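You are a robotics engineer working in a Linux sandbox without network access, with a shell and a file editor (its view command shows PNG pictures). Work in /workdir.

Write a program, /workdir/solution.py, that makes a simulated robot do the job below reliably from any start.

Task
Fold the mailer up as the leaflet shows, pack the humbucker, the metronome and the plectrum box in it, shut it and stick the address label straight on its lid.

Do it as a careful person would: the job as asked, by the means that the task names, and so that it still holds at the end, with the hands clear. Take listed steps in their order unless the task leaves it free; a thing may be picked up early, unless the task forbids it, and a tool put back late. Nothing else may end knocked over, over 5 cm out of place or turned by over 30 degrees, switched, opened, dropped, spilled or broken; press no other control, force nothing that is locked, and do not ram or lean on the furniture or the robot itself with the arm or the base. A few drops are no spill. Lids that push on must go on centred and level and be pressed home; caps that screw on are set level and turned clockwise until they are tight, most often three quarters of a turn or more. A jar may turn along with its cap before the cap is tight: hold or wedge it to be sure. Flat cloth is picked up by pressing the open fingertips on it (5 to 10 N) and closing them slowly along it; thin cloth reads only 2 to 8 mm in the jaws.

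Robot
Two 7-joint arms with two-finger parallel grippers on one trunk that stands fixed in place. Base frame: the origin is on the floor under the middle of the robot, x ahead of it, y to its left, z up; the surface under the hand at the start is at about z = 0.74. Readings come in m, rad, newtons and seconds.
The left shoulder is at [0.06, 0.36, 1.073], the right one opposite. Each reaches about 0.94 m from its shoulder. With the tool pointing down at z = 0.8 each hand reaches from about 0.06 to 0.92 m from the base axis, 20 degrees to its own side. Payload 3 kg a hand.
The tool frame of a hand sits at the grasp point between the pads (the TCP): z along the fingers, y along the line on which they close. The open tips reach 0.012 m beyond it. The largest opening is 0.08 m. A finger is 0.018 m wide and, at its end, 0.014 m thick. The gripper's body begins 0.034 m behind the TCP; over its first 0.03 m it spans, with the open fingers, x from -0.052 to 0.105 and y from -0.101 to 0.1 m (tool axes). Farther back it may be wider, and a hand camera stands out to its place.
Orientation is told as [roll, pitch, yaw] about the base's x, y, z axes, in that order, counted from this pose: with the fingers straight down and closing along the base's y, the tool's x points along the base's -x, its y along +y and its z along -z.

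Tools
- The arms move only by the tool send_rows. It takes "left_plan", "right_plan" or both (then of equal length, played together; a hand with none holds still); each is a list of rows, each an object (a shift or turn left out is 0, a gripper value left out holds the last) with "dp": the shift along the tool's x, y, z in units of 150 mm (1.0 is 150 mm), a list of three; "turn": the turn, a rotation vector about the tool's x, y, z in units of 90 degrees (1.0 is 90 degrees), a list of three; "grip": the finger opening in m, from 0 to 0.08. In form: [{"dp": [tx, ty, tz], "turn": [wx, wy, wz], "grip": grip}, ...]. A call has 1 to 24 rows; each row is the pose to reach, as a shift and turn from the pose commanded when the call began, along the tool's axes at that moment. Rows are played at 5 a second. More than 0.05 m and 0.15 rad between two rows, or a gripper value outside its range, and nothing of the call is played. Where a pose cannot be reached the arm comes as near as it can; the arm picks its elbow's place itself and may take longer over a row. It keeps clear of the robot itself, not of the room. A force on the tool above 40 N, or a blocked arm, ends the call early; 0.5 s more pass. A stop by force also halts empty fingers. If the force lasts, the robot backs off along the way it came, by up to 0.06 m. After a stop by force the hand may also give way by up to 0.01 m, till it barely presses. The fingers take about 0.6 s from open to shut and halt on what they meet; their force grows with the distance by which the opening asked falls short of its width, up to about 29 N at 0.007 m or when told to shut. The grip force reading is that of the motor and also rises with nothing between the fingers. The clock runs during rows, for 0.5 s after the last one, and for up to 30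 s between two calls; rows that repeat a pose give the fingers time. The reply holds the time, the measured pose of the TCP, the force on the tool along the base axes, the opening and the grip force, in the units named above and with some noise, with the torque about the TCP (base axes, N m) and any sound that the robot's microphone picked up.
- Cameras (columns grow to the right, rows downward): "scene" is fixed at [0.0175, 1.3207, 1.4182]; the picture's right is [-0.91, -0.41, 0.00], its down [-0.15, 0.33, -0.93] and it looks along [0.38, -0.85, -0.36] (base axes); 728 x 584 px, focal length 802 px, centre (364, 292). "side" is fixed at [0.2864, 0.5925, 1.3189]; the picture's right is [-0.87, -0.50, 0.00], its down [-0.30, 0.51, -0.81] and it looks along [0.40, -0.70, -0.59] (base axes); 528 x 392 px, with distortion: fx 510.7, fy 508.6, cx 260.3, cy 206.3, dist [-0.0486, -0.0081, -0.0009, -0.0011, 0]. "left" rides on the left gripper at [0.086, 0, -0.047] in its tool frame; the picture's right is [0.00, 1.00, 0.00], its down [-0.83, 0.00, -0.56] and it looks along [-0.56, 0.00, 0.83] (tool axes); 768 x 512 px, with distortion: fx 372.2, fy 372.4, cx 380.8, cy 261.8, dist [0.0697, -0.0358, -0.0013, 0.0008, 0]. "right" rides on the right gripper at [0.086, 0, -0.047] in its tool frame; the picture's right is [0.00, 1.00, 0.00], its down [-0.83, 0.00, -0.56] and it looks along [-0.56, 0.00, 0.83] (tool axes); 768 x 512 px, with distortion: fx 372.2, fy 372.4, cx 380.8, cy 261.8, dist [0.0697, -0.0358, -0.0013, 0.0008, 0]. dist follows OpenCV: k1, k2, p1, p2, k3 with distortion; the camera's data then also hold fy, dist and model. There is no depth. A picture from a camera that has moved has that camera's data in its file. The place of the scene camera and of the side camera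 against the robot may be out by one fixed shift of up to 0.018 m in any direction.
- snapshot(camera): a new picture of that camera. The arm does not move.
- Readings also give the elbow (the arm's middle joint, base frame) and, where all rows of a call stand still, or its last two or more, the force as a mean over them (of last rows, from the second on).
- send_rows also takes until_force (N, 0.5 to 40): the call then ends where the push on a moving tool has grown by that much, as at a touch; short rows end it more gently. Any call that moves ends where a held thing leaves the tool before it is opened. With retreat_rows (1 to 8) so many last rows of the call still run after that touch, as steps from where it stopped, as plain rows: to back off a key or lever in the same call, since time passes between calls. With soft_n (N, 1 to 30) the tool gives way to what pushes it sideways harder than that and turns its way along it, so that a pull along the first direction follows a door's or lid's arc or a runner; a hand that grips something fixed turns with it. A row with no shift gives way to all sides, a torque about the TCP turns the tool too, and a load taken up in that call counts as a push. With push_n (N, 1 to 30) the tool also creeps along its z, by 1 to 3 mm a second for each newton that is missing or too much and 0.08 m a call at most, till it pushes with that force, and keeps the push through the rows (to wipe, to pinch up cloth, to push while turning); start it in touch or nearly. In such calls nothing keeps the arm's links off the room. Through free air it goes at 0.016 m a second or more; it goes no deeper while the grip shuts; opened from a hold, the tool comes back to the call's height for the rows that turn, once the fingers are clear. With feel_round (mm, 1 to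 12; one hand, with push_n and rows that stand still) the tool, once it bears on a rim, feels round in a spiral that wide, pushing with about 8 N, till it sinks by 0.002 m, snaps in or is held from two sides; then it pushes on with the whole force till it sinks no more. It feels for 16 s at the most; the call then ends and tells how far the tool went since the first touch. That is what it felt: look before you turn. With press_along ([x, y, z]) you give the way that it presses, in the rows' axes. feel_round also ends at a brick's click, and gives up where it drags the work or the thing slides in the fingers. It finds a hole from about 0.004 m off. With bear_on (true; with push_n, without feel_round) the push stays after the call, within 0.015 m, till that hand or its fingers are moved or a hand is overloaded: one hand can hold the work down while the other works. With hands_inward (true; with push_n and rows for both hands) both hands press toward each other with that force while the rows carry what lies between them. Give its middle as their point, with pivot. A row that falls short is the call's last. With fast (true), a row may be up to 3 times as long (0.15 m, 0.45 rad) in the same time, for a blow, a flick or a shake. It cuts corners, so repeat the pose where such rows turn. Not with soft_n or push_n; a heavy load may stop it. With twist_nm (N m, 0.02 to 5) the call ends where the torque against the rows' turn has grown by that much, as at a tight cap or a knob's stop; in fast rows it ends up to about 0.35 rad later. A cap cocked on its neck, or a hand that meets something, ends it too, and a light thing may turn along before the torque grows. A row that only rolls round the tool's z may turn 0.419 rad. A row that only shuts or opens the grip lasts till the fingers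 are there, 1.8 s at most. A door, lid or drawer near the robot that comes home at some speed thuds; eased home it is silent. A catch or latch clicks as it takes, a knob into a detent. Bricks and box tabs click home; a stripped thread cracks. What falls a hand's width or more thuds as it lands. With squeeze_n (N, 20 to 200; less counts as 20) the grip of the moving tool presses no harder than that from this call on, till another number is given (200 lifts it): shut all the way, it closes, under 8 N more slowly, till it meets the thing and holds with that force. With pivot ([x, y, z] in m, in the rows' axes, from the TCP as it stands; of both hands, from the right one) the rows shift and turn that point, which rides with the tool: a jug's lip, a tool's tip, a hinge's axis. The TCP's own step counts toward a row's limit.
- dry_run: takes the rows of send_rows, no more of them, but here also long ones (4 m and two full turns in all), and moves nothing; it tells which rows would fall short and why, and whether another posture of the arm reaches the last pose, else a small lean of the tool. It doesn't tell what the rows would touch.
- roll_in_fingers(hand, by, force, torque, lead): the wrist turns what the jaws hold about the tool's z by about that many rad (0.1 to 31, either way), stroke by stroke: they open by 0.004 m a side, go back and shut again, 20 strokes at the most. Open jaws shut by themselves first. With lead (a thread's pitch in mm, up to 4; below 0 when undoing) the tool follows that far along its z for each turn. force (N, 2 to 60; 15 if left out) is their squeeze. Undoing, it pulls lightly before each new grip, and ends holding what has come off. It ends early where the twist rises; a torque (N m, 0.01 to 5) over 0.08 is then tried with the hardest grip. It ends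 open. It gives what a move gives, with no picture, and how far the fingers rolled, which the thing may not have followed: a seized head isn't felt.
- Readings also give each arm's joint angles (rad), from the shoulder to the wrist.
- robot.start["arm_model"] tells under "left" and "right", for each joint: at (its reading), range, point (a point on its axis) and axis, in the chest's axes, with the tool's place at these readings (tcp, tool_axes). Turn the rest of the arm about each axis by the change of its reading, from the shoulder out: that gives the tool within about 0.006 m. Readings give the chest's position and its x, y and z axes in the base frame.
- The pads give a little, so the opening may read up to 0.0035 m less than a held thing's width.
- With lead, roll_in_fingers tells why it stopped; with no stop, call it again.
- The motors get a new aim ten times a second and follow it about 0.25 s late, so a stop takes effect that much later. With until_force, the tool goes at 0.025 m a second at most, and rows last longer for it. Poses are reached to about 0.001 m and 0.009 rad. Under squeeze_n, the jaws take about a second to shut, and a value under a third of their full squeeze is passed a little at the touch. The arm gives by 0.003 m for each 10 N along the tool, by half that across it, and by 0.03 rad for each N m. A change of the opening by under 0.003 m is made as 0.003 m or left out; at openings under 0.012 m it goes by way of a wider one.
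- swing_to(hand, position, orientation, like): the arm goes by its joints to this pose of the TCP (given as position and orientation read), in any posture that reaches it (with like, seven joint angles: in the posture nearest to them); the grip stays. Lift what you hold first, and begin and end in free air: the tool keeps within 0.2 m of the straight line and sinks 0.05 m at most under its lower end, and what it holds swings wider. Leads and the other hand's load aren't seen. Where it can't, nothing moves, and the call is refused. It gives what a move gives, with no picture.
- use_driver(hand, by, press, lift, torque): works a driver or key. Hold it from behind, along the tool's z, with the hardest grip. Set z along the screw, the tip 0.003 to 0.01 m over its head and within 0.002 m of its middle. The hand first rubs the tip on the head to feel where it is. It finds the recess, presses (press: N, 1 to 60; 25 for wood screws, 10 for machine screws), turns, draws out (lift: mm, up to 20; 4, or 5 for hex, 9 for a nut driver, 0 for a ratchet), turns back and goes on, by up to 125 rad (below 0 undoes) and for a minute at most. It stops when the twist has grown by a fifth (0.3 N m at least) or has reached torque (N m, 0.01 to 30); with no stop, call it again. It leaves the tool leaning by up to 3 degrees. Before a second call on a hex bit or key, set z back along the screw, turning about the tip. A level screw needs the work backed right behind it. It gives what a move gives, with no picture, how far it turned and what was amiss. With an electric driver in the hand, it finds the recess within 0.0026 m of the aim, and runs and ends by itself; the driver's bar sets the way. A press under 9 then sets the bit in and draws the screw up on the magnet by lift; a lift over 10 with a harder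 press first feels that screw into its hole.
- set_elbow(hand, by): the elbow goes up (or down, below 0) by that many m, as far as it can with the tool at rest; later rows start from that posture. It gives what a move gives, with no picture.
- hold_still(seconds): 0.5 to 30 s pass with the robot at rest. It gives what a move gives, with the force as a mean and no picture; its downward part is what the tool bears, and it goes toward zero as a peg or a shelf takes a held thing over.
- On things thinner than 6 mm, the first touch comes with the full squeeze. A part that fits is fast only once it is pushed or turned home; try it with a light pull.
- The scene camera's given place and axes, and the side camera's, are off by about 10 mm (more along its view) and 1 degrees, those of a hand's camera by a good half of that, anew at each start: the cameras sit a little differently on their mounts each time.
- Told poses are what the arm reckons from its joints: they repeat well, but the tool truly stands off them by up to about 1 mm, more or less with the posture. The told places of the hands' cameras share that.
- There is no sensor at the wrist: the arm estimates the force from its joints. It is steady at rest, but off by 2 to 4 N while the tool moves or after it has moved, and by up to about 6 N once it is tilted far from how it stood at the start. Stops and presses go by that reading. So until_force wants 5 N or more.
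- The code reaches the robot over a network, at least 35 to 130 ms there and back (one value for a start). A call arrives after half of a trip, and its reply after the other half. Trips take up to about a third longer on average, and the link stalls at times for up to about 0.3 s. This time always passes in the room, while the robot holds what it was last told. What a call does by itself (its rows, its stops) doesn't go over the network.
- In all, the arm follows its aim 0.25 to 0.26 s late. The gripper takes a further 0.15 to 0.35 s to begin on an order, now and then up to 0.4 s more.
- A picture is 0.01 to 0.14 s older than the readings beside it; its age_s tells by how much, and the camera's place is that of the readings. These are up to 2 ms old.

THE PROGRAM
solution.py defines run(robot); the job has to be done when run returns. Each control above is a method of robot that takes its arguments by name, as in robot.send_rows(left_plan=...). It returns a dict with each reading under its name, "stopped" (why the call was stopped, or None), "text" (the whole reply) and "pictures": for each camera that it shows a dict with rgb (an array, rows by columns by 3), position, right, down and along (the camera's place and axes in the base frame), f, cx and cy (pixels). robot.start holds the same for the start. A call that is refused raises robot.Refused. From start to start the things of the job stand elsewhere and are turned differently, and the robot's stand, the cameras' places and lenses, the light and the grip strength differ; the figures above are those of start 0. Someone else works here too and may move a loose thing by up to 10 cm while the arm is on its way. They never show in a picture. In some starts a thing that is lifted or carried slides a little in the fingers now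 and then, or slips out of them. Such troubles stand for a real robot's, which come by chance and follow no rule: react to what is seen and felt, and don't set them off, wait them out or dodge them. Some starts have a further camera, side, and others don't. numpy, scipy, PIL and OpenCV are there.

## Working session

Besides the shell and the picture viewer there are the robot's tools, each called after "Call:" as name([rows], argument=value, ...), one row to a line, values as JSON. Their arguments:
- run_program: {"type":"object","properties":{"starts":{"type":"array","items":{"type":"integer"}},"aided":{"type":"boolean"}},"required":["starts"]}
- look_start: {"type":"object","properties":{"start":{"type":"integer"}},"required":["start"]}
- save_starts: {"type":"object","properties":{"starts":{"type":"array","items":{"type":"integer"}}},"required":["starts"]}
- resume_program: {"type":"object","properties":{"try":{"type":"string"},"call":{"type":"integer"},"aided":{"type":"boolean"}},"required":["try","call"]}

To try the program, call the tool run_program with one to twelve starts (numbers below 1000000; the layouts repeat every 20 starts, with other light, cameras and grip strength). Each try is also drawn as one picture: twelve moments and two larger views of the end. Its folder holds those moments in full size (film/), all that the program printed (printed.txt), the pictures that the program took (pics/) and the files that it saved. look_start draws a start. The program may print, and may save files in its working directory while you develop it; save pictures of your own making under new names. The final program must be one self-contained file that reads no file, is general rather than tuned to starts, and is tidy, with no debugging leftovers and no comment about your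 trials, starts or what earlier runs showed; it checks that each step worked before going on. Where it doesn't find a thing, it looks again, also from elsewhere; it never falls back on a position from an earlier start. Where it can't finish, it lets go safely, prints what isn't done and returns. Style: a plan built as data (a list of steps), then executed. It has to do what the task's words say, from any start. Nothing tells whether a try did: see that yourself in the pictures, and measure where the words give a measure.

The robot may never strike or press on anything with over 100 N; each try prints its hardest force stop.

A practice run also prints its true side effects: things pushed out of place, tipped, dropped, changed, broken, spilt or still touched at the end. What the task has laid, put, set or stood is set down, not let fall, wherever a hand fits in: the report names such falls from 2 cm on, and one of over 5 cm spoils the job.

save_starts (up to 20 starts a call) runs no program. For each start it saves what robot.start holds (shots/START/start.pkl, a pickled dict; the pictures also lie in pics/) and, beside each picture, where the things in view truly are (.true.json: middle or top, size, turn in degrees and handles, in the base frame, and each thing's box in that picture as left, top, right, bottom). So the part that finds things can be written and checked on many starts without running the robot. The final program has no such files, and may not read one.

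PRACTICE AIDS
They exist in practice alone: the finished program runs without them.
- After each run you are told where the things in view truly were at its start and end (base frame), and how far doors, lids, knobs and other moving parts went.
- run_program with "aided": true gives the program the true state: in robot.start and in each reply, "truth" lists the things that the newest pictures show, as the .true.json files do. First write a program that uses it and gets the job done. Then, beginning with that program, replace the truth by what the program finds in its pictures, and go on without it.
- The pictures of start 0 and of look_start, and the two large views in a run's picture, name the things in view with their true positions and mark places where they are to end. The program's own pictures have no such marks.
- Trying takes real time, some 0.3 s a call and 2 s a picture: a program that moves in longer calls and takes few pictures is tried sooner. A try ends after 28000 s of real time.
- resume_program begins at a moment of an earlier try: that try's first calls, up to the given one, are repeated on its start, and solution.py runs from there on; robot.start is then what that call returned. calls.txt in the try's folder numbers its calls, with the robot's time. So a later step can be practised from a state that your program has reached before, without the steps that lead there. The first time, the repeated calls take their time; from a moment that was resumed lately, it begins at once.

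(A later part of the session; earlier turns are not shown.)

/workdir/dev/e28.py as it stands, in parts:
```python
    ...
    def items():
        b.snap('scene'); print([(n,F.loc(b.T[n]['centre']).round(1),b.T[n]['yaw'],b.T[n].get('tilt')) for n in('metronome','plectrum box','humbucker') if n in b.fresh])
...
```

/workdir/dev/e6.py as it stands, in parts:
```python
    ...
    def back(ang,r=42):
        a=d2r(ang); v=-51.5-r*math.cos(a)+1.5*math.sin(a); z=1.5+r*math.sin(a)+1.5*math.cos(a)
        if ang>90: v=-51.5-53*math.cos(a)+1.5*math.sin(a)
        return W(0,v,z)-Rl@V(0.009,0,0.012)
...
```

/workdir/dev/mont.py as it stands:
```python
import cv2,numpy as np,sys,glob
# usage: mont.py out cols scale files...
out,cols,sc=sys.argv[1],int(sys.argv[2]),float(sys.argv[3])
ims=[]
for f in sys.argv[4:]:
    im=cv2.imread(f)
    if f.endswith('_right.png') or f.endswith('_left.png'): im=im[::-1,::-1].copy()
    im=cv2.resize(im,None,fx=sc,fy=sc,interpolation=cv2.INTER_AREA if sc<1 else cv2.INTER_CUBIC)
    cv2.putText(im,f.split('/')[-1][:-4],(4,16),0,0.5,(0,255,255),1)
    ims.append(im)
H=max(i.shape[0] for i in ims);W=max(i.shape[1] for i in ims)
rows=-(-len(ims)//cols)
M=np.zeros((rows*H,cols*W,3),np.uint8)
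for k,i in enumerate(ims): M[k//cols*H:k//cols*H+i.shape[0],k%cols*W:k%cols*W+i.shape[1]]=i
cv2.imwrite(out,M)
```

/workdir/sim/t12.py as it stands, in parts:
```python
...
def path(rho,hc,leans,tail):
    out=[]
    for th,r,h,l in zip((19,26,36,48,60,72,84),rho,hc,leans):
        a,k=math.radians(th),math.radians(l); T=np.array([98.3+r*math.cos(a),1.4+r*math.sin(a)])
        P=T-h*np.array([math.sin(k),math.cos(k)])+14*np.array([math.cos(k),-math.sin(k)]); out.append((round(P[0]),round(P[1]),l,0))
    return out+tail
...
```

```bash
mkdir -p /workdir/src; cd /workdir; cat > src/a_geometry.py <<'E'
"""Fold a roll-end mailer, pack three things in it, shut it and label it.

Lengths are in mm and angles in degrees, except where they go to or come from the robot.
The mailer's frame has its origin under the middle of its floor: u runs along the front wall
(to the right, seen from the front), v towards the lid and z up.
"""
import math
import re
from collections import namedtuple

import cv2
import numpy as np
from scipy.optimize import least_squares
from scipy.spatial.transform import Rotation

HANDS = ("left", "right")
TABLE_Z = 740.0
TIP = 12.0                      # how far the fingertips reach beyond the TCP
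DOWN = np.diag([-1.0, 1.0, -1.0])

Pose = namedtuple("Pose", "p R grip", defaults=(None,))


class Trouble(Exception):
    """A step did not go as it should."""


# ---------------------------------------------------------------- geometry

def vec(*values):
    return np.array(values, float)


def unit(angle):
    return vec(math.cos(math.radians(angle)), math.sin(math.radians(angle)))


def bearing(d):
    return math.degrees(math.atan2(d[1], d[0]))


def wrap(angle, period=360):
    return (angle + period / 2) % period - period / 2


def turn(axis, angle=1.0):
    """Rotation by angle about axis, whose length scales the angle."""
    return cv2.Rodrigues(np.asarray(axis, float) * math.radians(angle))[0]


def spin(angle):
    return turn((0, 0, 1), angle)


def rotvec(R):
    return Rotation.from_matrix(R).as_rotvec()


def blend(table, x):
    """Interpolate the columns of a table at the value x of its first one."""
    table = np.array(table, float)
    return [np.interp(x, table[:, 0], column) for column in table[:, 1:].T]


def swivel(pose, centre, axis, angle):
    Q = turn(axis, angle)
    return Pose(centre + Q @ (pose.p - centre), Q @ pose.R, pose.grip)


def raised(pose, height):
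    return pose._replace(p=pose.p + vec(0, 0, height))


class Frame:
    """A place on the table. With side -1 it is mirrored: u then counts to the left."""

    def __init__(self, x, y, yaw, side=1):
        self.x, self.y, self.yaw, self.side = x, y, yaw, side
        self.origin, self.axes = vec(x, y, TABLE_Z), spin(yaw)
        self.hand, self.other = HANDS[::-side]

    def seen_from(self, side):
        return Frame(self.x, self.y, self.yaw, side)

    def point(self, u, v, z):
        return self.origin + self.axes @ vec(self.side * u, v, z)

    def local(self, p):
        return (np.asarray(p) - self.origin) @ self.axes * (self.side, 1, 1)

    def at(self, point, camera, lean=0, to=0, x=0, y=0, back=0, grip=None):
        """The pose that puts a point of the fingertips' plane (x, y in the tool) on point.

        The camera's side of the hand faces the bearing camera, the hand leans by lean towards
        the bearing to, and it is drawn back along its fingers by back.
        """
        if self.side < 0:
            camera, to = 180 - camera, 180 - to
        R = self.axes @ turn((*unit(to + 90), 0), lean) @ spin(camera + 180) @ DOWN
        return Pose(self.point(*point) - R @ vec(x, self.side * y, TIP + back), R, grip)


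def robot_frame(side):
    """The robot's own place, as a frame: u counts out to that side and v ahead."""
    return Frame(0, 0, -90, side)

E
cat > src/b_arms.py <<'E'

# ---------------------------------------------------------------- arms

# Arm postures: joint angles of an arm that points straight ahead with its hand unturned.
POSTURES = {
    "upright": (0.3, 0.4, -0.3, 2.3, 0.0, 0.8, 0.0),
    "lean back": (-0.6, 0.4, 0.6, 2.6, -1.9, 0.55, 1.9),
    "lean out": (0.9, 0.5, -0.7, 2.4, 1.7, 0.4, -1.7),
}
SHOULDER = vec(60, -360)


def split(R, hand):
    """An orientation as a lean vector and a heading within the wrist's range, in rad."""
    up = -R[:, 2]
    axis = vec(-up[1], up[0], 0)
    size = np.linalg.norm(axis)
    lean = axis * math.atan2(size, up[2]) / max(size, 1e-9)
    level = cv2.Rodrigues(-lean)[0] @ R @ DOWN
    side = 1 if hand == "right" else -1
    heading = (side * math.atan2(level[1, 0], level[0, 0]) + 2.2) % (2 * math.pi) - 2.2
    return np.append(lean, side * heading)


def join(parts):
    return cv2.Rodrigues(parts[:3])[0] @ spin(math.degrees(parts[3])) @ DOWN


class Arms:
    """Moves the hands through poses given in the base frame."""

    def __init__(self, robot):
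        self.robot, self.reading, self.clicks = robot, robot.start, 0
        self.aim = {hand: self.pose(hand) for hand in HANDS}

    def call(self, control, **arguments):
        try:
            reply = getattr(self.robot, control)(**arguments)
        except self.robot.Refused as refusal:
            raise Trouble(f"{control} was refused: {refusal}") from None
        if "left_position" in reply:
            self.reading = reply
        self.clicks += "click" in reply["text"]
        return reply

    def pose(self, hand):
        R = Rotation.from_euler("xyz", self.reading[hand + "_orientation"]).as_matrix()
        return Pose(vec(*self.reading[hand + "_position"]) * 1000, R @ DOWN)

    def force(self, hand):
        return vec(*self.reading[hand + "_ft_force"])

    def opening(self, hand):
        return self.reading[hand + "_gripper_width"] * 1000

    def sync(self, hand):
        self.aim[hand] = self.pose(hand)

    def wait(self, seconds):
        self.call("hold_still", seconds=seconds)

    def rows(self, paths, step):
        """Cut the paths into rows of equal number that the arms can play."""
        rows = {hand: [] for hand in paths}
        last = {hand: self.aim[hand] for hand in paths}
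        for i in range(max(map(len, paths.values()))):
            goal = {hand: path[min(i, len(path) - 1)] for hand, path in paths.items()}
            start = {hand: split(last[hand].R, hand) for hand in paths}
            change = {hand: split(goal[hand].R, hand) - start[hand] for hand in paths}
            count = math.ceil(max(
                max(np.linalg.norm(goal[hand].p - last[hand].p) / step,
                    np.linalg.norm(change[hand]) / 0.12,
                    np.linalg.norm(rotvec(last[hand].R.T @ goal[hand].R)) / 0.12)
                for hand in paths) - 1e-6)
            for t in np.linspace(0, 1, max(count, 1) + 1)[1:]:
                for hand in paths:
                    p = last[hand].p + (goal[hand].p - last[hand].p) * t
                    rows[hand].append(Pose(p, join(start[hand] + change[hand] * t), goal[hand].grip))
            last = goal
        return rows

    def plan(self, hand, poses):
        p, R, _ = self.aim[hand]
        plan = []
        for pose in poses:
            row = {"dp": (R.T @ (pose.p - p) / 150).tolist(),
                   "turn": (rotvec(R.T @ pose.R) / (math.pi / 2)).tolist()}
            if pose.grip is not None:
                row["grip"] = float(np.clip(pose.grip, 0, 80)) / 1000
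            plan.append(row)
        return plan

    def both(self, paths, step=30, **options):
        """Play a path for each hand named. Tells whether a touch that was asked for ended it."""
        rows = self.rows(paths, step)
        while any(rows.values()):
            plans = {hand + "_plan": self.plan(hand, poses[:24]) for hand, poses in rows.items()}
            reply = self.call("send_rows", **plans, **options)
            stopped = reply["stopped"] or ""
            if "left the tool" in stopped:
                done = int(re.search(r"row (\d+)", reply["text"]).group(1)) - 1
                count = len(next(iter(rows.values())))
                rows = {hand: rows.get(hand, [self.aim[hand]] * count)[done:] for hand in HANDS}
                for hand in HANDS:
                    self.sync(hand)
                rows = self.rows(rows, step)
                continue
            for hand, poses in rows.items():
                self.aim[hand] = poses[:24][-1]._replace(grip=None)
                del poses[:24]
            if stopped or "out of reach" in reply["text"]:
                for hand in paths:
                    self.sync(hand)
                if "as much as was asked" in stopped:
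                    return True
                raise Trouble(stopped or "a pose is out of reach")
        return False

    def go(self, hand, *poses, **options):
        return self.both({hand: poses}, **options)

    def grip(self, hand, opening):
        self.go(hand, self.aim[hand]._replace(grip=opening))

    def swing(self, hand, pose, posture="upright"):
        """Go to a pose in free air by the joints, to end in the posture named."""
        side = 1 if hand == "right" else -1
        azimuth = math.radians(bearing(pose.p[:2] * (1, side) - SHOULDER))
        like = vec(*POSTURES[posture])
        like[0] += azimuth
        like[6] += azimuth - side * split(pose.R, hand)[3]
        self.call("swing_to", hand=hand, position=(pose.p / 1000).tolist(), like=like.tolist(),
                  orientation=Rotation.from_matrix(pose.R @ DOWN).as_euler("xyz").tolist())
        self.wait(0.5)
        self.sync(hand)
        self.go(hand, pose)

E
cat > src/x_survey.py <<'E'
SURVEY = [((200, 430, 330), -90, 18, 90), ((170, 450, 190), -50, 0, 0), ((170, 520, 260), 0, 0, 0), ((190, 560, 290), 70, 0, 0)]
def run(robot):
    arms=Arms(robot)
    for view in SURVEY:
        arms.both({robot_frame(k).hand:[robot_frame(k).at(*view,grip=80)] for k in(-1,1)},step=45)
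        arms.wait(0.5)
        for h in HANDS:
            r=arms.call('snapshot',camera=h); print('POSE',h,r[h+'_position'],r[h+'_orientation'],r[h+'_joint angles'],r['pictures'][h]['age_s'])
            print('TRUTH',[(t['name'],t.get('centre'),t.get('yaw'),t.get('pivot')) for t in r['truth']])
    print(' '*3000)
E
cat src/a_geometry.py src/b_arms.py src/x_survey.py > solution.py
```

```text
(no output)
```

Call:
run_program(starts=[1,5,8,11,15,18], aided=true)

```text
start 1: the program crashed; ended at 3 s after 3 calls; force stops 0; side effects: none; picture: runs/059_start1/film.png
truly, at the start (base frame, m): mailer middle [0.521, -0.018, 0.741], turned -91.0 degrees; humbucker middle [0.586, 0.333, 0.75], turned 125.0 degrees; mailer inside top [0.525, -0.018, 0.743], turned -91.0 degrees; metronome middle [0.635, 0.217, 0.749], turned 26.0 degrees; plectrum box middle [0.737, 0.342, 0.749], turned 141.0 degrees; address label middle [0.647, -0.33, 0.816], turned -109.0 degrees; power lead middle [0.575, 0.472, 0.742]; power plug middle [0.687, 0.451, 0.745], turned 90.0 degrees; power plug middle [0.687, 0.493, 0.745], turned 90.0 degrees; patch lead middle [0.573, 0.558, 0.743]; patch plug middle [0.694, 0.537, 0.746], turned 90.0 degrees; mailer right back ear middle [0.594, -0.137, 0.741], turned to 0.0 degrees (shut 90.0, open 0.0); mailer right wall top middle [0.517, -0.172, 0.741], turned to 0.0 degrees (shut 90.0, open 0.0); mailer right inner wall middle [0.516, -0.201, 0.741], turned to 0.0 degrees (shut 90.0, open 0.0); mailer right lid wing middle [0.673, -0.128, 0.741], turned to 0.0 degrees (shut 90.0, open 0.0); patch plug middle [0.694, 0.579, 0.746], turned 90.0 degrees
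truly, at the end (base frame, m): mailer middle [0.521, -0.018, 0.741], turned -91.0 degrees; humbucker middle [0.586, 0.333, 0.75], turned 125.0 degrees; mailer inside top [0.525, -0.018, 0.743], turned -91.0 degrees; metronome middle [0.635, 0.217, 0.749], turned 26.0 degrees; plectrum box middle [0.737, 0.342, 0.749], turned 141.0 degrees; address label middle [0.647, -0.33, 0.816], turned -109.0 degrees; mailer right front ear middle [0.441, -0.133, 0.741], turned to -0.0 degrees (shut 90.0, open 0.0); mailer right inner wall middle [0.516, -0.201, 0.741], turned to 0.0 degrees (shut 90.0, open 0.0); mailer right wall top middle [0.517, -0.172, 0.741], turned to 0.0 degrees (shut 90.0, open 0.0); mailer left inner wall middle [0.526, 0.166, 0.741], turned to 0.0 degrees (shut 90.0, open 0.0); mailer left front ear middle [0.447, 0.102, 0.741], turned to -0.0 degrees (shut 90.0, open 0.0); mailer right outer wall middle [0.518, -0.143, 0.741], turned to -0.0 degrees (shut 90.0, open 0.0); mailer left wall top middle [0.525, 0.137, 0.741], turned to 0.0 degrees (shut 90.0, open 0.0); mailer left outer wall middle [0.524, 0.107, 0.741], turned to -0.0 degrees (shut 90.0, open 0.0); mailer right back ear middle [0.594, -0.137, 0.741], turned to 0.0 degrees (shut 90.0, open 0.0); mailer front wall middle [0.443, -0.016, 0.741], turned to -0.0 degrees (shut 90.0, open 0.0)
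truly, parts that move: mailer right back ear turns from 90 (shut) to 0 (open) degrees: 0 at the start, 0 to 0 on the way, 0 at the end; mailer right wall top turns from 90 (shut) to 0 (open) degrees: 0 at the start, 0 to 0 on the way, 0 at the end; mailer right inner wall turns from 90 (shut) to 0 (open) degrees: 0 at the start, 0 to 0 on the way, 0 at the end; mailer right lid wing turns from 90 (shut) to 0 (open) degrees: 0 at the start, 0 to 0 on the way, 0 at the end; mailer right front ear turns from 90 (shut) to 0 (open) degrees: -0 at the start, -0 to -0 on the way, -0 at the end; mailer left inner wall turns from 90 (shut) to 0 (open) degrees: 0 at the start, 0 to 0 on the way, 0 at the end; mailer left front ear turns from 90 (shut) to 0 (open) degrees: -0 at the start, -0 to -0 on the way, -0 at the end; mailer right outer wall turns from 90 (shut) to 0 (open) degrees: -0 at the start, -0 to -0 on the way, -0 at the end
Traceback (most recent call last):
  File "solution.py", line 251, in run
    r=arms.call('snapshot',camera=h); print('POSE',h,r[h+'_position'],r[h+'_orientation'],r[h+'_joint angles'],r['pictures'][h]['age_s'])
                                                     ~^^^^^^^^^^^^^^^
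KeyError: 'left_position'

start 5: the program crashed; ended at 3 s after 3 calls; force stops 0; side effects: none; picture: runs/059_start5/film.png
truly, at the start (base frame, m): mailer middle [0.435, -0.168, 0.741], turned -80.0 degrees; humbucker middle [0.404, 0.271, 0.75], turned 83.0 degrees; mailer inside top [0.439, -0.167, 0.743], turned -80.0 degrees; metronome middle [0.59, 0.141, 0.749], turned 119.0 degrees; plectrum box middle [0.439, 0.181, 0.749], turned -26.0 degrees; address label middle [0.362, -0.435, 0.816], turned -105.0 degrees; mailer right back ear middle [0.531, -0.27, 0.741], turned to 0.0 degrees (shut 90.0, open 0.0); mailer right lid wing middle [0.606, -0.245, 0.741], turned to 0.0 degrees (shut 90.0, open 0.0); mailer right wall top middle [0.462, -0.321, 0.741], turned to -0.0 degrees (shut 90.0, open 0.0); mailer right outer wall middle [0.457, -0.291, 0.741], turned to -0.0 degrees (shut 90.0, open 0.0); power plug middle [0.487, 0.351, 0.745], turned 90.0 degrees; mailer right inner wall middle [0.467, -0.349, 0.741], turned to 0.0 degrees (shut 90.0, open 0.0); mailer lid middle [0.587, -0.141, 0.741], turned to -0.0 degrees (shut 90.0, open 0.0); mailer back wall middle [0.512, -0.154, 0.741], turned to -0.0 degrees (shut 90.0, open 0.0); power plug middle [0.487, 0.393, 0.745], turned 90.0 degrees; label feeder middle [0.413, -0.449, 0.777], turned -105.0 degrees
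truly, at the end (base frame, m): mailer middle [0.435, -0.168, 0.741], turned -80.0 degrees; humbucker middle [0.404, 0.271, 0.75], turned 83.0 degrees; mailer inside top [0.439, -0.167, 0.743], turned -80.0 degrees; metronome middle [0.59, 0.141, 0.749], turned 119.0 degrees; plectrum box middle [0.439, 0.181, 0.749], turned -26.0 degrees; address label middle [0.362, -0.435, 0.816], turned -105.0 degrees; mailer front wall middle [0.358, -0.182, 0.741], turned to 0.0 degrees (shut 90.0, open 0.0); mailer back wall middle [0.512, -0.154, 0.741], turned to -0.0 degrees (shut 90.0, open 0.0); mailer right outer wall middle [0.457, -0.291, 0.741], turned to -0.0 degrees (shut 90.0, open 0.0); mailer right front ear middle [0.38, -0.297, 0.741], turned to -0.0 degrees (shut 90.0, open 0.0); mailer right back ear middle [0.531, -0.27, 0.741], turned to 0.0 degrees (shut 90.0, open 0.0); mailer right wall top middle [0.462, -0.321, 0.741], turned to -0.0 degrees (shut 90.0, open 0.0); power plug middle [0.487, 0.351, 0.745], turned 90.0 degrees; mailer right inner wall middle [0.467, -0.349, 0.741], turned to 0.0 degrees (shut 90.0, open 0.0); mailer left outer wall middle [0.413, -0.045, 0.741], turned to -0.0 degrees (shut 90.0, open 0.0); mailer lid middle [0.587, -0.141, 0.741], turned to -0.0 degrees (shut 90.0, open 0.0)
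truly, parts that move: mailer right back ear turns from 90 (shut) to 0 (open) degrees: 0 at the start, 0 to 0 on the way, 0 at the end; mailer right lid wing turns from 90 (shut) to 0 (open) degrees: 0 at the start, 0 to 0 on the way, 0 at the end; mailer right wall top turns from 90 (shut) to 0 (open) degrees: -0 at the start, -0 to -0 on the way, -0 at the end; mailer right outer wall turns from 90 (shut) to 0 (open) degrees: -0 at the start, -0 to -0 on the way, -0 at the end; mailer right inner wall turns from 90 (shut) to 0 (open) degrees: 0 at the start, 0 to 0 on the way, 0 at the end; mailer lid turns from 90 (shut) to 0 (open) degrees: -0 at the start, -0 to -0 on the way, -0 at the end; mailer back wall turns from 90 (shut) to 0 (open) degrees: -0 at the start, -0 to -0 on the way, -0 at the end; mailer front wall turns from 90 (shut) to 0 (open) degrees: 0 at the start, 0 to 0 on the way, 0 at the end
Traceback (most recent call last):
  File "solution.py", line 251, in run
    r=arms.call('snapshot',camera=h); print('POSE',h,r[h+'_position'],r[h+'_orientation'],r[h+'_joint angles'],r['pictures'][h]['age_s'])
                                                     ~^^^^^^^^^^^^^^^
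KeyError: 'left_position'

start 8: the program crashed; ended at 2 s after 3 calls; force stops 0; side effects: none; picture: runs/059_start8/film.png
truly, at the start (base frame, m): mailer middle [0.582, -0.035, 0.741], turned -98.0 degrees; humbucker middle [0.574, 0.282, 0.75], turned -160.0 degrees; mailer inside top [0.586, -0.035, 0.743], turned -98.0 degrees; metronome middle [0.74, 0.198, 0.749], turned 95.0 degrees; plectrum box middle [0.475, 0.195, 0.749], turned -135.0 degrees; address label middle [0.493, -0.454, 0.816], turned -56.0 degrees; mailer right inner wall middle [0.555, -0.216, 0.741], turned to 0.0 degrees (shut 90.0, open 0.0); mailer right wall top middle [0.559, -0.188, 0.741], turned to -0.0 degrees (shut 90.0, open 0.0); mailer right outer wall middle [0.564, -0.158, 0.741], turned to -0.0 degrees (shut 90.0, open 0.0); label feeder middle [0.537, -0.424, 0.777], turned -56.0 degrees; mailer right front ear middle [0.489, -0.139, 0.741], turned to -0.0 degrees (shut 90.0, open 0.0); mailer right back ear middle [0.641, -0.162, 0.741], turned to 0.0 degrees (shut 90.0, open 0.0); mailer left inner wall middle [0.608, 0.147, 0.741], turned to 0.0 degrees (shut 90.0, open 0.0); power lead middle [0.525, 0.422, 0.742]; mailer left wall top middle [0.604, 0.119, 0.741], turned to -0.0 degrees (shut 90.0, open 0.0); mailer left front ear middle [0.523, 0.093, 0.741], turned to -0.0 degrees (shut 90.0, open 0.0)
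truly, at the end (base frame, m): mailer middle [0.582, -0.035, 0.741], turned -98.0 degrees; humbucker middle [0.574, 0.282, 0.75], turned -160.0 degrees; mailer inside top [0.586, -0.035, 0.743], turned -98.0 degrees; metronome middle [0.74, 0.198, 0.749], turned 95.0 degrees; plectrum box middle [0.475, 0.195, 0.749], turned -135.0 degrees; address label middle [0.493, -0.454, 0.816], turned -56.0 degrees; mailer right front ear middle [0.489, -0.139, 0.741], turned to -0.0 degrees (shut 90.0, open 0.0); mailer right inner wall middle [0.555, -0.216, 0.741], turned to 0.0 degrees (shut 90.0, open 0.0); mailer right wall top middle [0.559, -0.188, 0.741], turned to -0.0 degrees (shut 90.0, open 0.0); mailer right outer wall middle [0.564, -0.158, 0.741], turned to -0.0 degrees (shut 90.0, open 0.0); mailer left front ear middle [0.523, 0.093, 0.741], turned to -0.0 degrees (shut 90.0, open 0.0); mailer left inner wall middle [0.608, 0.147, 0.741], turned to 0.0 degrees (shut 90.0, open 0.0); mailer left wall top middle [0.604, 0.119, 0.741], turned to -0.0 degrees (shut 90.0, open 0.0); mailer front wall middle [0.505, -0.023, 0.741], turned to 0.0 degrees (shut 90.0, open 0.0); label feeder middle [0.537, -0.424, 0.777], turned -56.0 degrees; mailer left outer wall middle [0.6, 0.089, 0.741], turned to -0.0 degrees (shut 90.0, open 0.0)
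truly, parts that move: mailer right inner wall turns from 90 (shut) to 0 (open) degrees: 0 at the start, 0 to 0 on the way, 0 at the end; mailer right wall top turns from 90 (shut) to 0 (open) degrees: -0 at the start, -0 to -0 on the way, -0 at the end; mailer right outer wall turns from 90 (shut) to 0 (open) degrees: -0 at the start, -0 to -0 on the way, -0 at the end; mailer right front ear turns from 90 (shut) to 0 (open) degrees: -0 at the start, -0 to -0 on the way, -0 at the end; mailer right back ear turns from 90 (shut) to 0 (open) degrees: 0 at the start, 0 to 0 on the way, 0 at the end; mailer left inner wall turns from 90 (shut) to 0 (open) degrees: 0 at the start, 0 to 0 on the way, 0 at the end; mailer left wall top turns from 90 (shut) to 0 (open) degrees: -0 at the start, -0 to -0 on the way, -0 at the end; mailer left front ear turns from 90 (shut) to 0 (open) degrees: -0 at the start, -0 to -0 on the way, -0 at the end
Traceback (most recent call last):
  File "solution.py", line 251, in run
    r=arms.call('snapshot',camera=h); print('POSE',h,r[h+'_position'],r[h+'_orientation'],r[h+'_joint angles'],r['pictures'][h]['age_s'])
                                                     ~^^^^^^^^^^^^^^^
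KeyError: 'left_position'

start 11: the program crashed; ended at 3 s after 3 calls; force stops 0; side effects: none; picture: runs/059_start11/film.png
truly, at the start (base frame, m): mailer middle [0.375, 0.01, 0.741], turned -116.0 degrees; humbucker middle [0.59, 0.361, 0.75], turned 70.0 degrees; mailer inside top [0.378, 0.008, 0.743], turned -116.0 degrees; metronome middle [0.535, 0.266, 0.749], turned -12.0 degrees; plectrum box middle [0.439, 0.265, 0.749], turned -18.0 degrees; address label middle [0.543, -0.342, 0.816], turned -123.0 degrees; mailer left inner wall middle [0.454, 0.176, 0.741], turned to 0.0 degrees (shut 90.0, open 0.0); mailer left wall top middle [0.442, 0.15, 0.741], turned to -0.0 degrees (shut 90.0, open 0.0); power plug middle [0.487, 0.451, 0.745], turned 90.0 degrees; mailer lid middle [0.514, -0.057, 0.741], turned to -0.0 degrees (shut 90.0, open 0.0); mailer left outer wall middle [0.429, 0.123, 0.741], turned to -0.0 degrees (shut 90.0, open 0.0); mailer back wall middle [0.445, -0.024, 0.741], turned to -0.0 degrees (shut 90.0, open 0.0); mailer right lid wing middle [0.469, -0.153, 0.741], turned to 0.0 degrees (shut 90.0, open 0.0); mailer tuck flap middle [0.58, -0.088, 0.741], turned to -0.0 degrees (shut 90.0, open 0.0); mailer right back ear middle [0.393, -0.129, 0.741], turned to 0.0 degrees (shut 90.0, open 0.0); mailer left back ear middle [0.495, 0.083, 0.741], turned to 0.0 degrees (shut 90.0, open 0.0)
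truly, at the end (base frame, m): mailer middle [0.375, 0.01, 0.741], turned -116.0 degrees; humbucker middle [0.59, 0.361, 0.75], turned 70.0 degrees; mailer inside top [0.378, 0.008, 0.743], turned -116.0 degrees; metronome middle [0.535, 0.266, 0.749], turned -12.0 degrees; plectrum box middle [0.439, 0.265, 0.749], turned -18.0 degrees; address label middle [0.543, -0.342, 0.816], turned -123.0 degrees; mailer left inner wall middle [0.454, 0.176, 0.741], turned to 0.0 degrees (shut 90.0, open 0.0); mailer left wall top middle [0.442, 0.15, 0.741], turned to -0.0 degrees (shut 90.0, open 0.0); mailer right lid wing middle [0.469, -0.153, 0.741], turned to 0.0 degrees (shut 90.0, open 0.0); mailer left outer wall middle [0.429, 0.123, 0.741], turned to -0.0 degrees (shut 90.0, open 0.0); mailer right back ear middle [0.393, -0.129, 0.741], turned to 0.0 degrees (shut 90.0, open 0.0); mailer left front ear middle [0.356, 0.149, 0.741], turned to -0.0 degrees (shut 90.0, open 0.0); mailer left back ear middle [0.495, 0.083, 0.741], turned to 0.0 degrees (shut 90.0, open 0.0); mailer right wall top middle [0.308, -0.13, 0.741], turned to -0.0 degrees (shut 90.0, open 0.0); mailer right inner wall middle [0.295, -0.156, 0.741], turned to 0.0 degrees (shut 90.0, open 0.0); mailer right outer wall middle [0.321, -0.103, 0.741], turned to -0.0 degrees (shut 90.0, open 0.0)
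truly, parts that move: mailer left inner wall turns from 90 (shut) to 0 (open) degrees: 0 at the start, 0 to 0 on the way, 0 at the end; mailer left wall top turns from 90 (shut) to 0 (open) degrees: -0 at the start, -0 to -0 on the way, -0 at the end; mailer lid turns from 90 (shut) to 0 (open) degrees: -0 at the start, -0 to -0 on the way, -0 at the end; mailer left outer wall turns from 90 (shut) to 0 (open) degrees: -0 at the start, -0 to -0 on the way, -0 at the end; mailer back wall turns from 90 (shut) to 0 (open) degrees: -0 at the start, -0 to -0 on the way, -0 at the end; mailer right lid wing turns from 90 (shut) to 0 (open) degrees: 0 at the start, 0 to 0 on the way, 0 at the end; mailer tuck flap turns from 90 (shut) to 0 (open) degrees: -0 at the start, -0 to -0 on the way, -0 at the end; mailer right back ear turns from 90 (shut) to 0 (open) degrees: 0 at the start, 0 to 0 on the way, 0 at the end
Traceback (most recent call last):
  File "solution.py", line 251, in run
    r=arms.call('snapshot',camera=h); print('POSE',h,r[h+'_position'],r[h+'_orientation'],r[h+'_joint angles'],r['pictures'][h]['age_s'])
                                                     ~^^^^^^^^^^^^^^^
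KeyError: 'left_position'

start 15: the program crashed; ended at 3 s after 3 calls; force stops 0; side effects: none; picture: runs/059_start15/film.png
truly, at the start (base frame, m): mailer middle [0.452, -0.063, 0.741], turned 152.0 degrees; humbucker middle [0.451, 0.24, 0.75], turned 61.0 degrees; mailer inside top [0.45, -0.067, 0.743], turned 152.0 degrees; metronome middle [0.569, 0.291, 0.749], turned -45.0 degrees; plectrum box middle [0.353, 0.323, 0.749], turned 44.0 degrees; address label middle [0.421, -0.349, 0.816], turned -103.0 degrees; leaflet middle [0.776, -0.106, 0.873], turned -101.0 degrees; mailer left inner wall middle [0.614, -0.15, 0.741], turned to 0.0 degrees (shut 90.0, open 0.0); mailer left wall top middle [0.588, -0.136, 0.741], turned to -0.0 degrees (shut 90.0, open 0.0); mailer left back ear middle [0.519, -0.186, 0.741], turned to 0.0 degrees (shut 90.0, open 0.0); mailer left outer wall middle [0.562, -0.122, 0.741], turned to -0.0 degrees (shut 90.0, open 0.0); power plug middle [0.487, 0.451, 0.745], turned 90.0 degrees; label feeder middle [0.473, -0.36, 0.777], turned -103.0 degrees; mailer left lid wing middle [0.473, -0.25, 0.741], turned to 0.0 degrees (shut 90.0, open 0.0); power plug middle [0.487, 0.493, 0.745], turned 90.0 degrees; mailer left front ear middle [0.591, -0.051, 0.741], turned to -0.0 degrees (shut 90.0, open 0.0)
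truly, at the end (base frame, m): mailer middle [0.452, -0.063, 0.741], turned 152.0 degrees; humbucker middle [0.451, 0.24, 0.75], turned 61.0 degrees; mailer inside top [0.45, -0.067, 0.743], turned 152.0 degrees; metronome middle [0.569, 0.291, 0.749], turned -45.0 degrees; plectrum box middle [0.353, 0.323, 0.749], turned 44.0 degrees; address label middle [0.421, -0.349, 0.816], turned -103.0 degrees; mailer lid middle [0.379, -0.2, 0.741], turned to -0.0 degrees (shut 90.0, open 0.0); mailer left lid wing middle [0.473, -0.25, 0.741], turned to 0.0 degrees (shut 90.0, open 0.0); label feeder middle [0.473, -0.36, 0.777], turned -103.0 degrees; mailer back wall middle [0.415, -0.132, 0.741], turned to -0.0 degrees (shut 90.0, open 0.0); mailer left back ear middle [0.519, -0.186, 0.741], turned to 0.0 degrees (shut 90.0, open 0.0); mailer tuck flap middle [0.345, -0.264, 0.741], turned to -0.0 degrees (shut 90.0, open 0.0); mailer right front ear middle [0.384, 0.059, 0.741], turned to -0.0 degrees (shut 90.0, open 0.0); mailer left outer wall middle [0.562, -0.122, 0.741], turned to -0.0 degrees (shut 90.0, open 0.0); mailer right lid wing middle [0.285, -0.151, 0.741], turned to 0.0 degrees (shut 90.0, open 0.0); mailer left wall top middle [0.588, -0.136, 0.741], turned to -0.0 degrees (shut 90.0, open 0.0)
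truly, parts that move: mailer left inner wall turns from 90 (shut) to 0 (open) degrees: 0 at the start, 0 to 0 on the way, 0 at the end; mailer left wall top turns from 90 (shut) to 0 (open) degrees: -0 at the start, -0 to -0 on the way, -0 at the end; mailer left back ear turns from 90 (shut) to 0 (open) degrees: 0 at the start, 0 to 0 on the way, 0 at the end; mailer left outer wall turns from 90 (shut) to 0 (open) degrees: -0 at the start, -0 to -0 on the way, -0 at the end; mailer left lid wing turns from 90 (shut) to 0 (open) degrees: 0 at the start, 0 to 0 on the way, 0 at the end; mailer left front ear turns from 90 (shut) to 0 (open) degrees: -0 at the start, -0 to -0 on the way, -0 at the end; mailer lid turns from 90 (shut) to 0 (open) degrees: -0 at the start, -0 to -0 on the way, -0 at the end; mailer back wall turns from 90 (shut) to 0 (open) degrees: -0 at the start, -0 to -0 on the way, -0 at the end
Traceback (most recent call last):
  File "solution.py", line 251, in run
    r=arms.call('snapshot',camera=h); print('POSE',h,r[h+'_position'],r[h+'_orientation'],r[h+'_joint angles'],r['pictures'][h]['age_s'])
                                                     ~^^^^^^^^^^^^^^^
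KeyError: 'left_position'

start 18: the program crashed; ended at 3 s after 3 calls; force stops 0; side effects: none; picture: runs/059_start18/film.png
truly, at the start (base frame, m): mailer middle [0.435, 0.085, 0.741], turned -160.0 degrees; humbucker middle [0.349, 0.23, 0.75], turned -87.0 degrees; mailer inside top [0.437, 0.081, 0.743], turned -160.0 degrees; metronome middle [0.416, 0.315, 0.749], turned -84.0 degrees; plectrum box middle [0.304, 0.37, 0.749], turned 167.0 degrees; address label middle [0.423, -0.335, 0.816], turned -93.0 degrees; power plug middle [0.487, 0.451, 0.745], turned 90.0 degrees; power lead middle [0.375, 0.472, 0.742]; mailer lid middle [0.488, -0.061, 0.741], turned to -0.0 degrees (shut 90.0, open 0.0); power plug middle [0.487, 0.493, 0.745], turned 90.0 degrees; mailer back wall middle [0.462, 0.011, 0.741], turned to -0.0 degrees (shut 90.0, open 0.0); mailer tuck flap middle [0.513, -0.129, 0.741], turned to -0.0 degrees (shut 90.0, open 0.0); patch plug middle [0.494, 0.537, 0.746], turned 90.0 degrees; mailer left lid wing middle [0.588, -0.025, 0.741], turned to 0.0 degrees (shut 90.0, open 0.0); mailer right lid wing middle [0.389, -0.097, 0.741], turned to 0.0 degrees (shut 90.0, open 0.0); patch lead middle [0.373, 0.559, 0.743]
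truly, at the end (base frame, m): mailer middle [0.435, 0.085, 0.741], turned -160.0 degrees; humbucker middle [0.349, 0.23, 0.75], turned -87.0 degrees; mailer inside top [0.437, 0.081, 0.743], turned -160.0 degrees; metronome middle [0.416, 0.315, 0.749], turned -84.0 degrees; plectrum box middle [0.304, 0.37, 0.749], turned 167.0 degrees; address label middle [0.423, -0.335, 0.816], turned -93.0 degrees; label feeder middle [0.476, -0.338, 0.777], turned -93.0 degrees; mailer front wall middle [0.409, 0.158, 0.741], turned to 0.0 degrees (shut 90.0, open 0.0); mailer left front ear middle [0.519, 0.197, 0.741], turned to -0.0 degrees (shut 90.0, open 0.0); mailer tuck flap middle [0.513, -0.129, 0.741], turned to -0.0 degrees (shut 90.0, open 0.0); mailer right lid wing middle [0.389, -0.097, 0.741], turned to 0.0 degrees (shut 90.0, open 0.0); mailer left outer wall middle [0.553, 0.127, 0.741], turned to -0.0 degrees (shut 90.0, open 0.0); mailer lid middle [0.488, -0.061, 0.741], turned to -0.0 degrees (shut 90.0, open 0.0); mailer right front ear middle [0.299, 0.117, 0.741], turned to -0.0 degrees (shut 90.0, open 0.0); mailer left wall top middle [0.581, 0.138, 0.741], turned to -0.0 degrees (shut 90.0, open 0.0); mailer left inner wall middle [0.608, 0.147, 0.741], turned to -0.0 degrees (shut 90.0, open 0.0)
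truly, parts that move: mailer lid turns from 90 (shut) to 0 (open) degrees: -0 at the start, -0 to -0 on the way, -0 at the end; mailer back wall turns from 90 (shut) to 0 (open) degrees: -0 at the start, -0 to -0 on the way, -0 at the end; mailer tuck flap turns from 90 (shut) to 0 (open) degrees: -0 at the start, -0 to -0 on the way, -0 at the end; mailer left lid wing turns from 90 (shut) to 0 (open) degrees: 0 at the start, 0 to 0 on the way, 0 at the end; mailer right lid wing turns from 90 (shut) to 0 (open) degrees: 0 at the start, 0 to 0 on the way, 0 at the end; mailer front wall turns from 90 (shut) to 0 (open) degrees: 0 at the start, 0 to 0 on the way, 0 at the end; mailer left front ear turns from 90 (shut) to 0 (open) degrees: -0 at the start, -0 to -0 on the way, -0 at the end; mailer left outer wall turns from 90 (shut) to 0 (open) degrees: -0 at the start, -0 to -0 on the way, -0 at the end
Traceback (most recent call last):
  File "solution.py", line 251, in run
    r=arms.call('snapshot',camera=h); print('POSE',h,r[h+'_position'],r[h+'_orientation'],r[h+'_joint angles'],r['pictures'][h]['age_s'])
                                                     ~^^^^^^^^^^^^^^^
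KeyError: 'left_position'
```

```bash
cd /workdir; ls -la --time-style=full-iso runs/05[9]* runs/06*/printed.txt runs/06*/solution.py | cut -c30-; grep POSE runs/059*/printed.txt; python3 dev/mont.py v/a.png 4 0.6 $(ls runs/060*/pics/*.png | tail -8)  $(ls runs/064*/pics/*.png | tail -8)
```

```text
096 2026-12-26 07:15:30.381565304 +0000 .
096 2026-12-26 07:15:45.853566044 +0000 ..
 54 1970-01-01 00:00:00.000000000 +0000 calls.txt
096 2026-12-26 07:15:30.377565304 +0000 film
625 1970-01-01 00:00:00.000000000 +0000 film.png
096 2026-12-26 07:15:24.212191748 +0000 pics
525 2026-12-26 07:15:24.225565010 +0000 printed.txt
553 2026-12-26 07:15:19.605394864 +0000 solution.py



096 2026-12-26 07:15:54.053566436 +0000 .
096 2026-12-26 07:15:45.853566044 +0000 ..
 54 1970-01-01 00:00:00.000000000 +0000 calls.txt
096 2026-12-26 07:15:54.049566435 +0000 film
351 1970-01-01 00:00:00.000000000 +0000 film.png
096 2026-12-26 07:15:48.167119524 +0000 pics
525 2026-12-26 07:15:48.181566155 +0000 printed.txt
553 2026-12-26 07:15:44.315311354 +0000 solution.py



096 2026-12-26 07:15:31.857565375 +0000 .
096 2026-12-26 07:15:45.853566044 +0000 ..
 54 1970-01-01 00:00:00.000000000 +0000 calls.txt
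096 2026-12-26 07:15:31.849565374 +0000 film
849 1970-01-01 00:00:00.000000000 +0000 film.png
096 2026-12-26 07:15:26.033035821 +0000 pics
525 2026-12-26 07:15:26.045565097 +0000 printed.txt
553 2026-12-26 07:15:21.043943067 +0000 solution.py



096 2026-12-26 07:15:55.605566510 +0000 .
096 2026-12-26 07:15:45.853566044 +0000 ..
 54 1970-01-01 00:00:00.000000000 +0000 calls.txt
096 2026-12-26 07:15:55.597566509 +0000 film
795 1970-01-01 00:00:00.000000000 +0000 film.png
096 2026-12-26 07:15:49.755234700 +0000 pics
525 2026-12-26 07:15:49.769566231 +0000 printed.txt
553 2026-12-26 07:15:45.858992604 +0000 solution.py



096 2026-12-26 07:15:32.053565384 +0000 .
096 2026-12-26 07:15:45.853566044 +0000 ..
 54 1970-01-01 00:00:00.000000000 +0000 calls.txt
096 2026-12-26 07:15:32.049565384 +0000 film
262 1970-01-01 00:00:00.000000000 +0000 film.png
096 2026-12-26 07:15:26.399980598 +0000 pics
525 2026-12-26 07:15:26.413565114 +0000 printed.txt
553 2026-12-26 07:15:21.373564873 +0000 solution.py



096 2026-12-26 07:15:29.937565283 +0000 .
096 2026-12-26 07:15:45.853566044 +0000 ..
 54 1970-01-01 00:00:00.000000000 +0000 calls.txt
096 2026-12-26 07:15:29.929565282 +0000 film
566 1970-01-01 00:00:00.000000000 +0000 film.png
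096 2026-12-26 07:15:23.635696589 +0000 pics
525 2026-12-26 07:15:23.649564982 +0000 printed.txt
553 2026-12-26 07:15:19.981904935 +0000 solution.py
runs/059_start1/printed.txt:    r=arms.call('snapshot',camera=h); print('POSE',h,r[h+'_position'],r[h+'_orientation'],r[h+'_joint angles'],r['pictures'][h]['age_s'])
runs/059_start11/printed.txt:    r=arms.call('snapshot',camera=h); print('POSE',h,r[h+'_position'],r[h+'_orientation'],r[h+'_joint angles'],r['pictures'][h]['age_s'])
runs/059_start15/printed.txt:    r=arms.call('snapshot',camera=h); print('POSE',h,r[h+'_position'],r[h+'_orientation'],r[h+'_joint angles'],r['pictures'][h]['age_s'])
runs/059_start18/printed.txt:    r=arms.call('snapshot',camera=h); print('POSE',h,r[h+'_position'],r[h+'_orientation'],r[h+'_joint angles'],r['pictures'][h]['age_s'])
runs/059_start5/printed.txt:    r=arms.call('snapshot',camera=h); print('POSE',h,r[h+'_position'],r[h+'_orientation'],r[h+'_joint angles'],r['pictures'][h]['age_s'])
runs/059_start8/printed.txt:    r=arms.call('snapshot',camera=h); print('POSE',h,r[h+'_position'],r[h+'_orientation'],r[h+'_joint angles'],r['pictures'][h]['age_s'])ls: cannot access 'runs/06*/printed.txt': No such file or directory
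ls: cannot access 'runs/06*/solution.py': No such file or directory
ls: cannot access 'runs/060*/pics/*.png': No such file or directory
ls: cannot access 'runs/064*/pics/*.png': No such file or directory
Traceback (most recent call last):
  File "/workdir/dev/mont.py", line 11, in <module>
    H=max(i.shape[0] for i in ims);W=max(i.shape[1] for i in ims)
ValueError: max() iterable argument is empty
```

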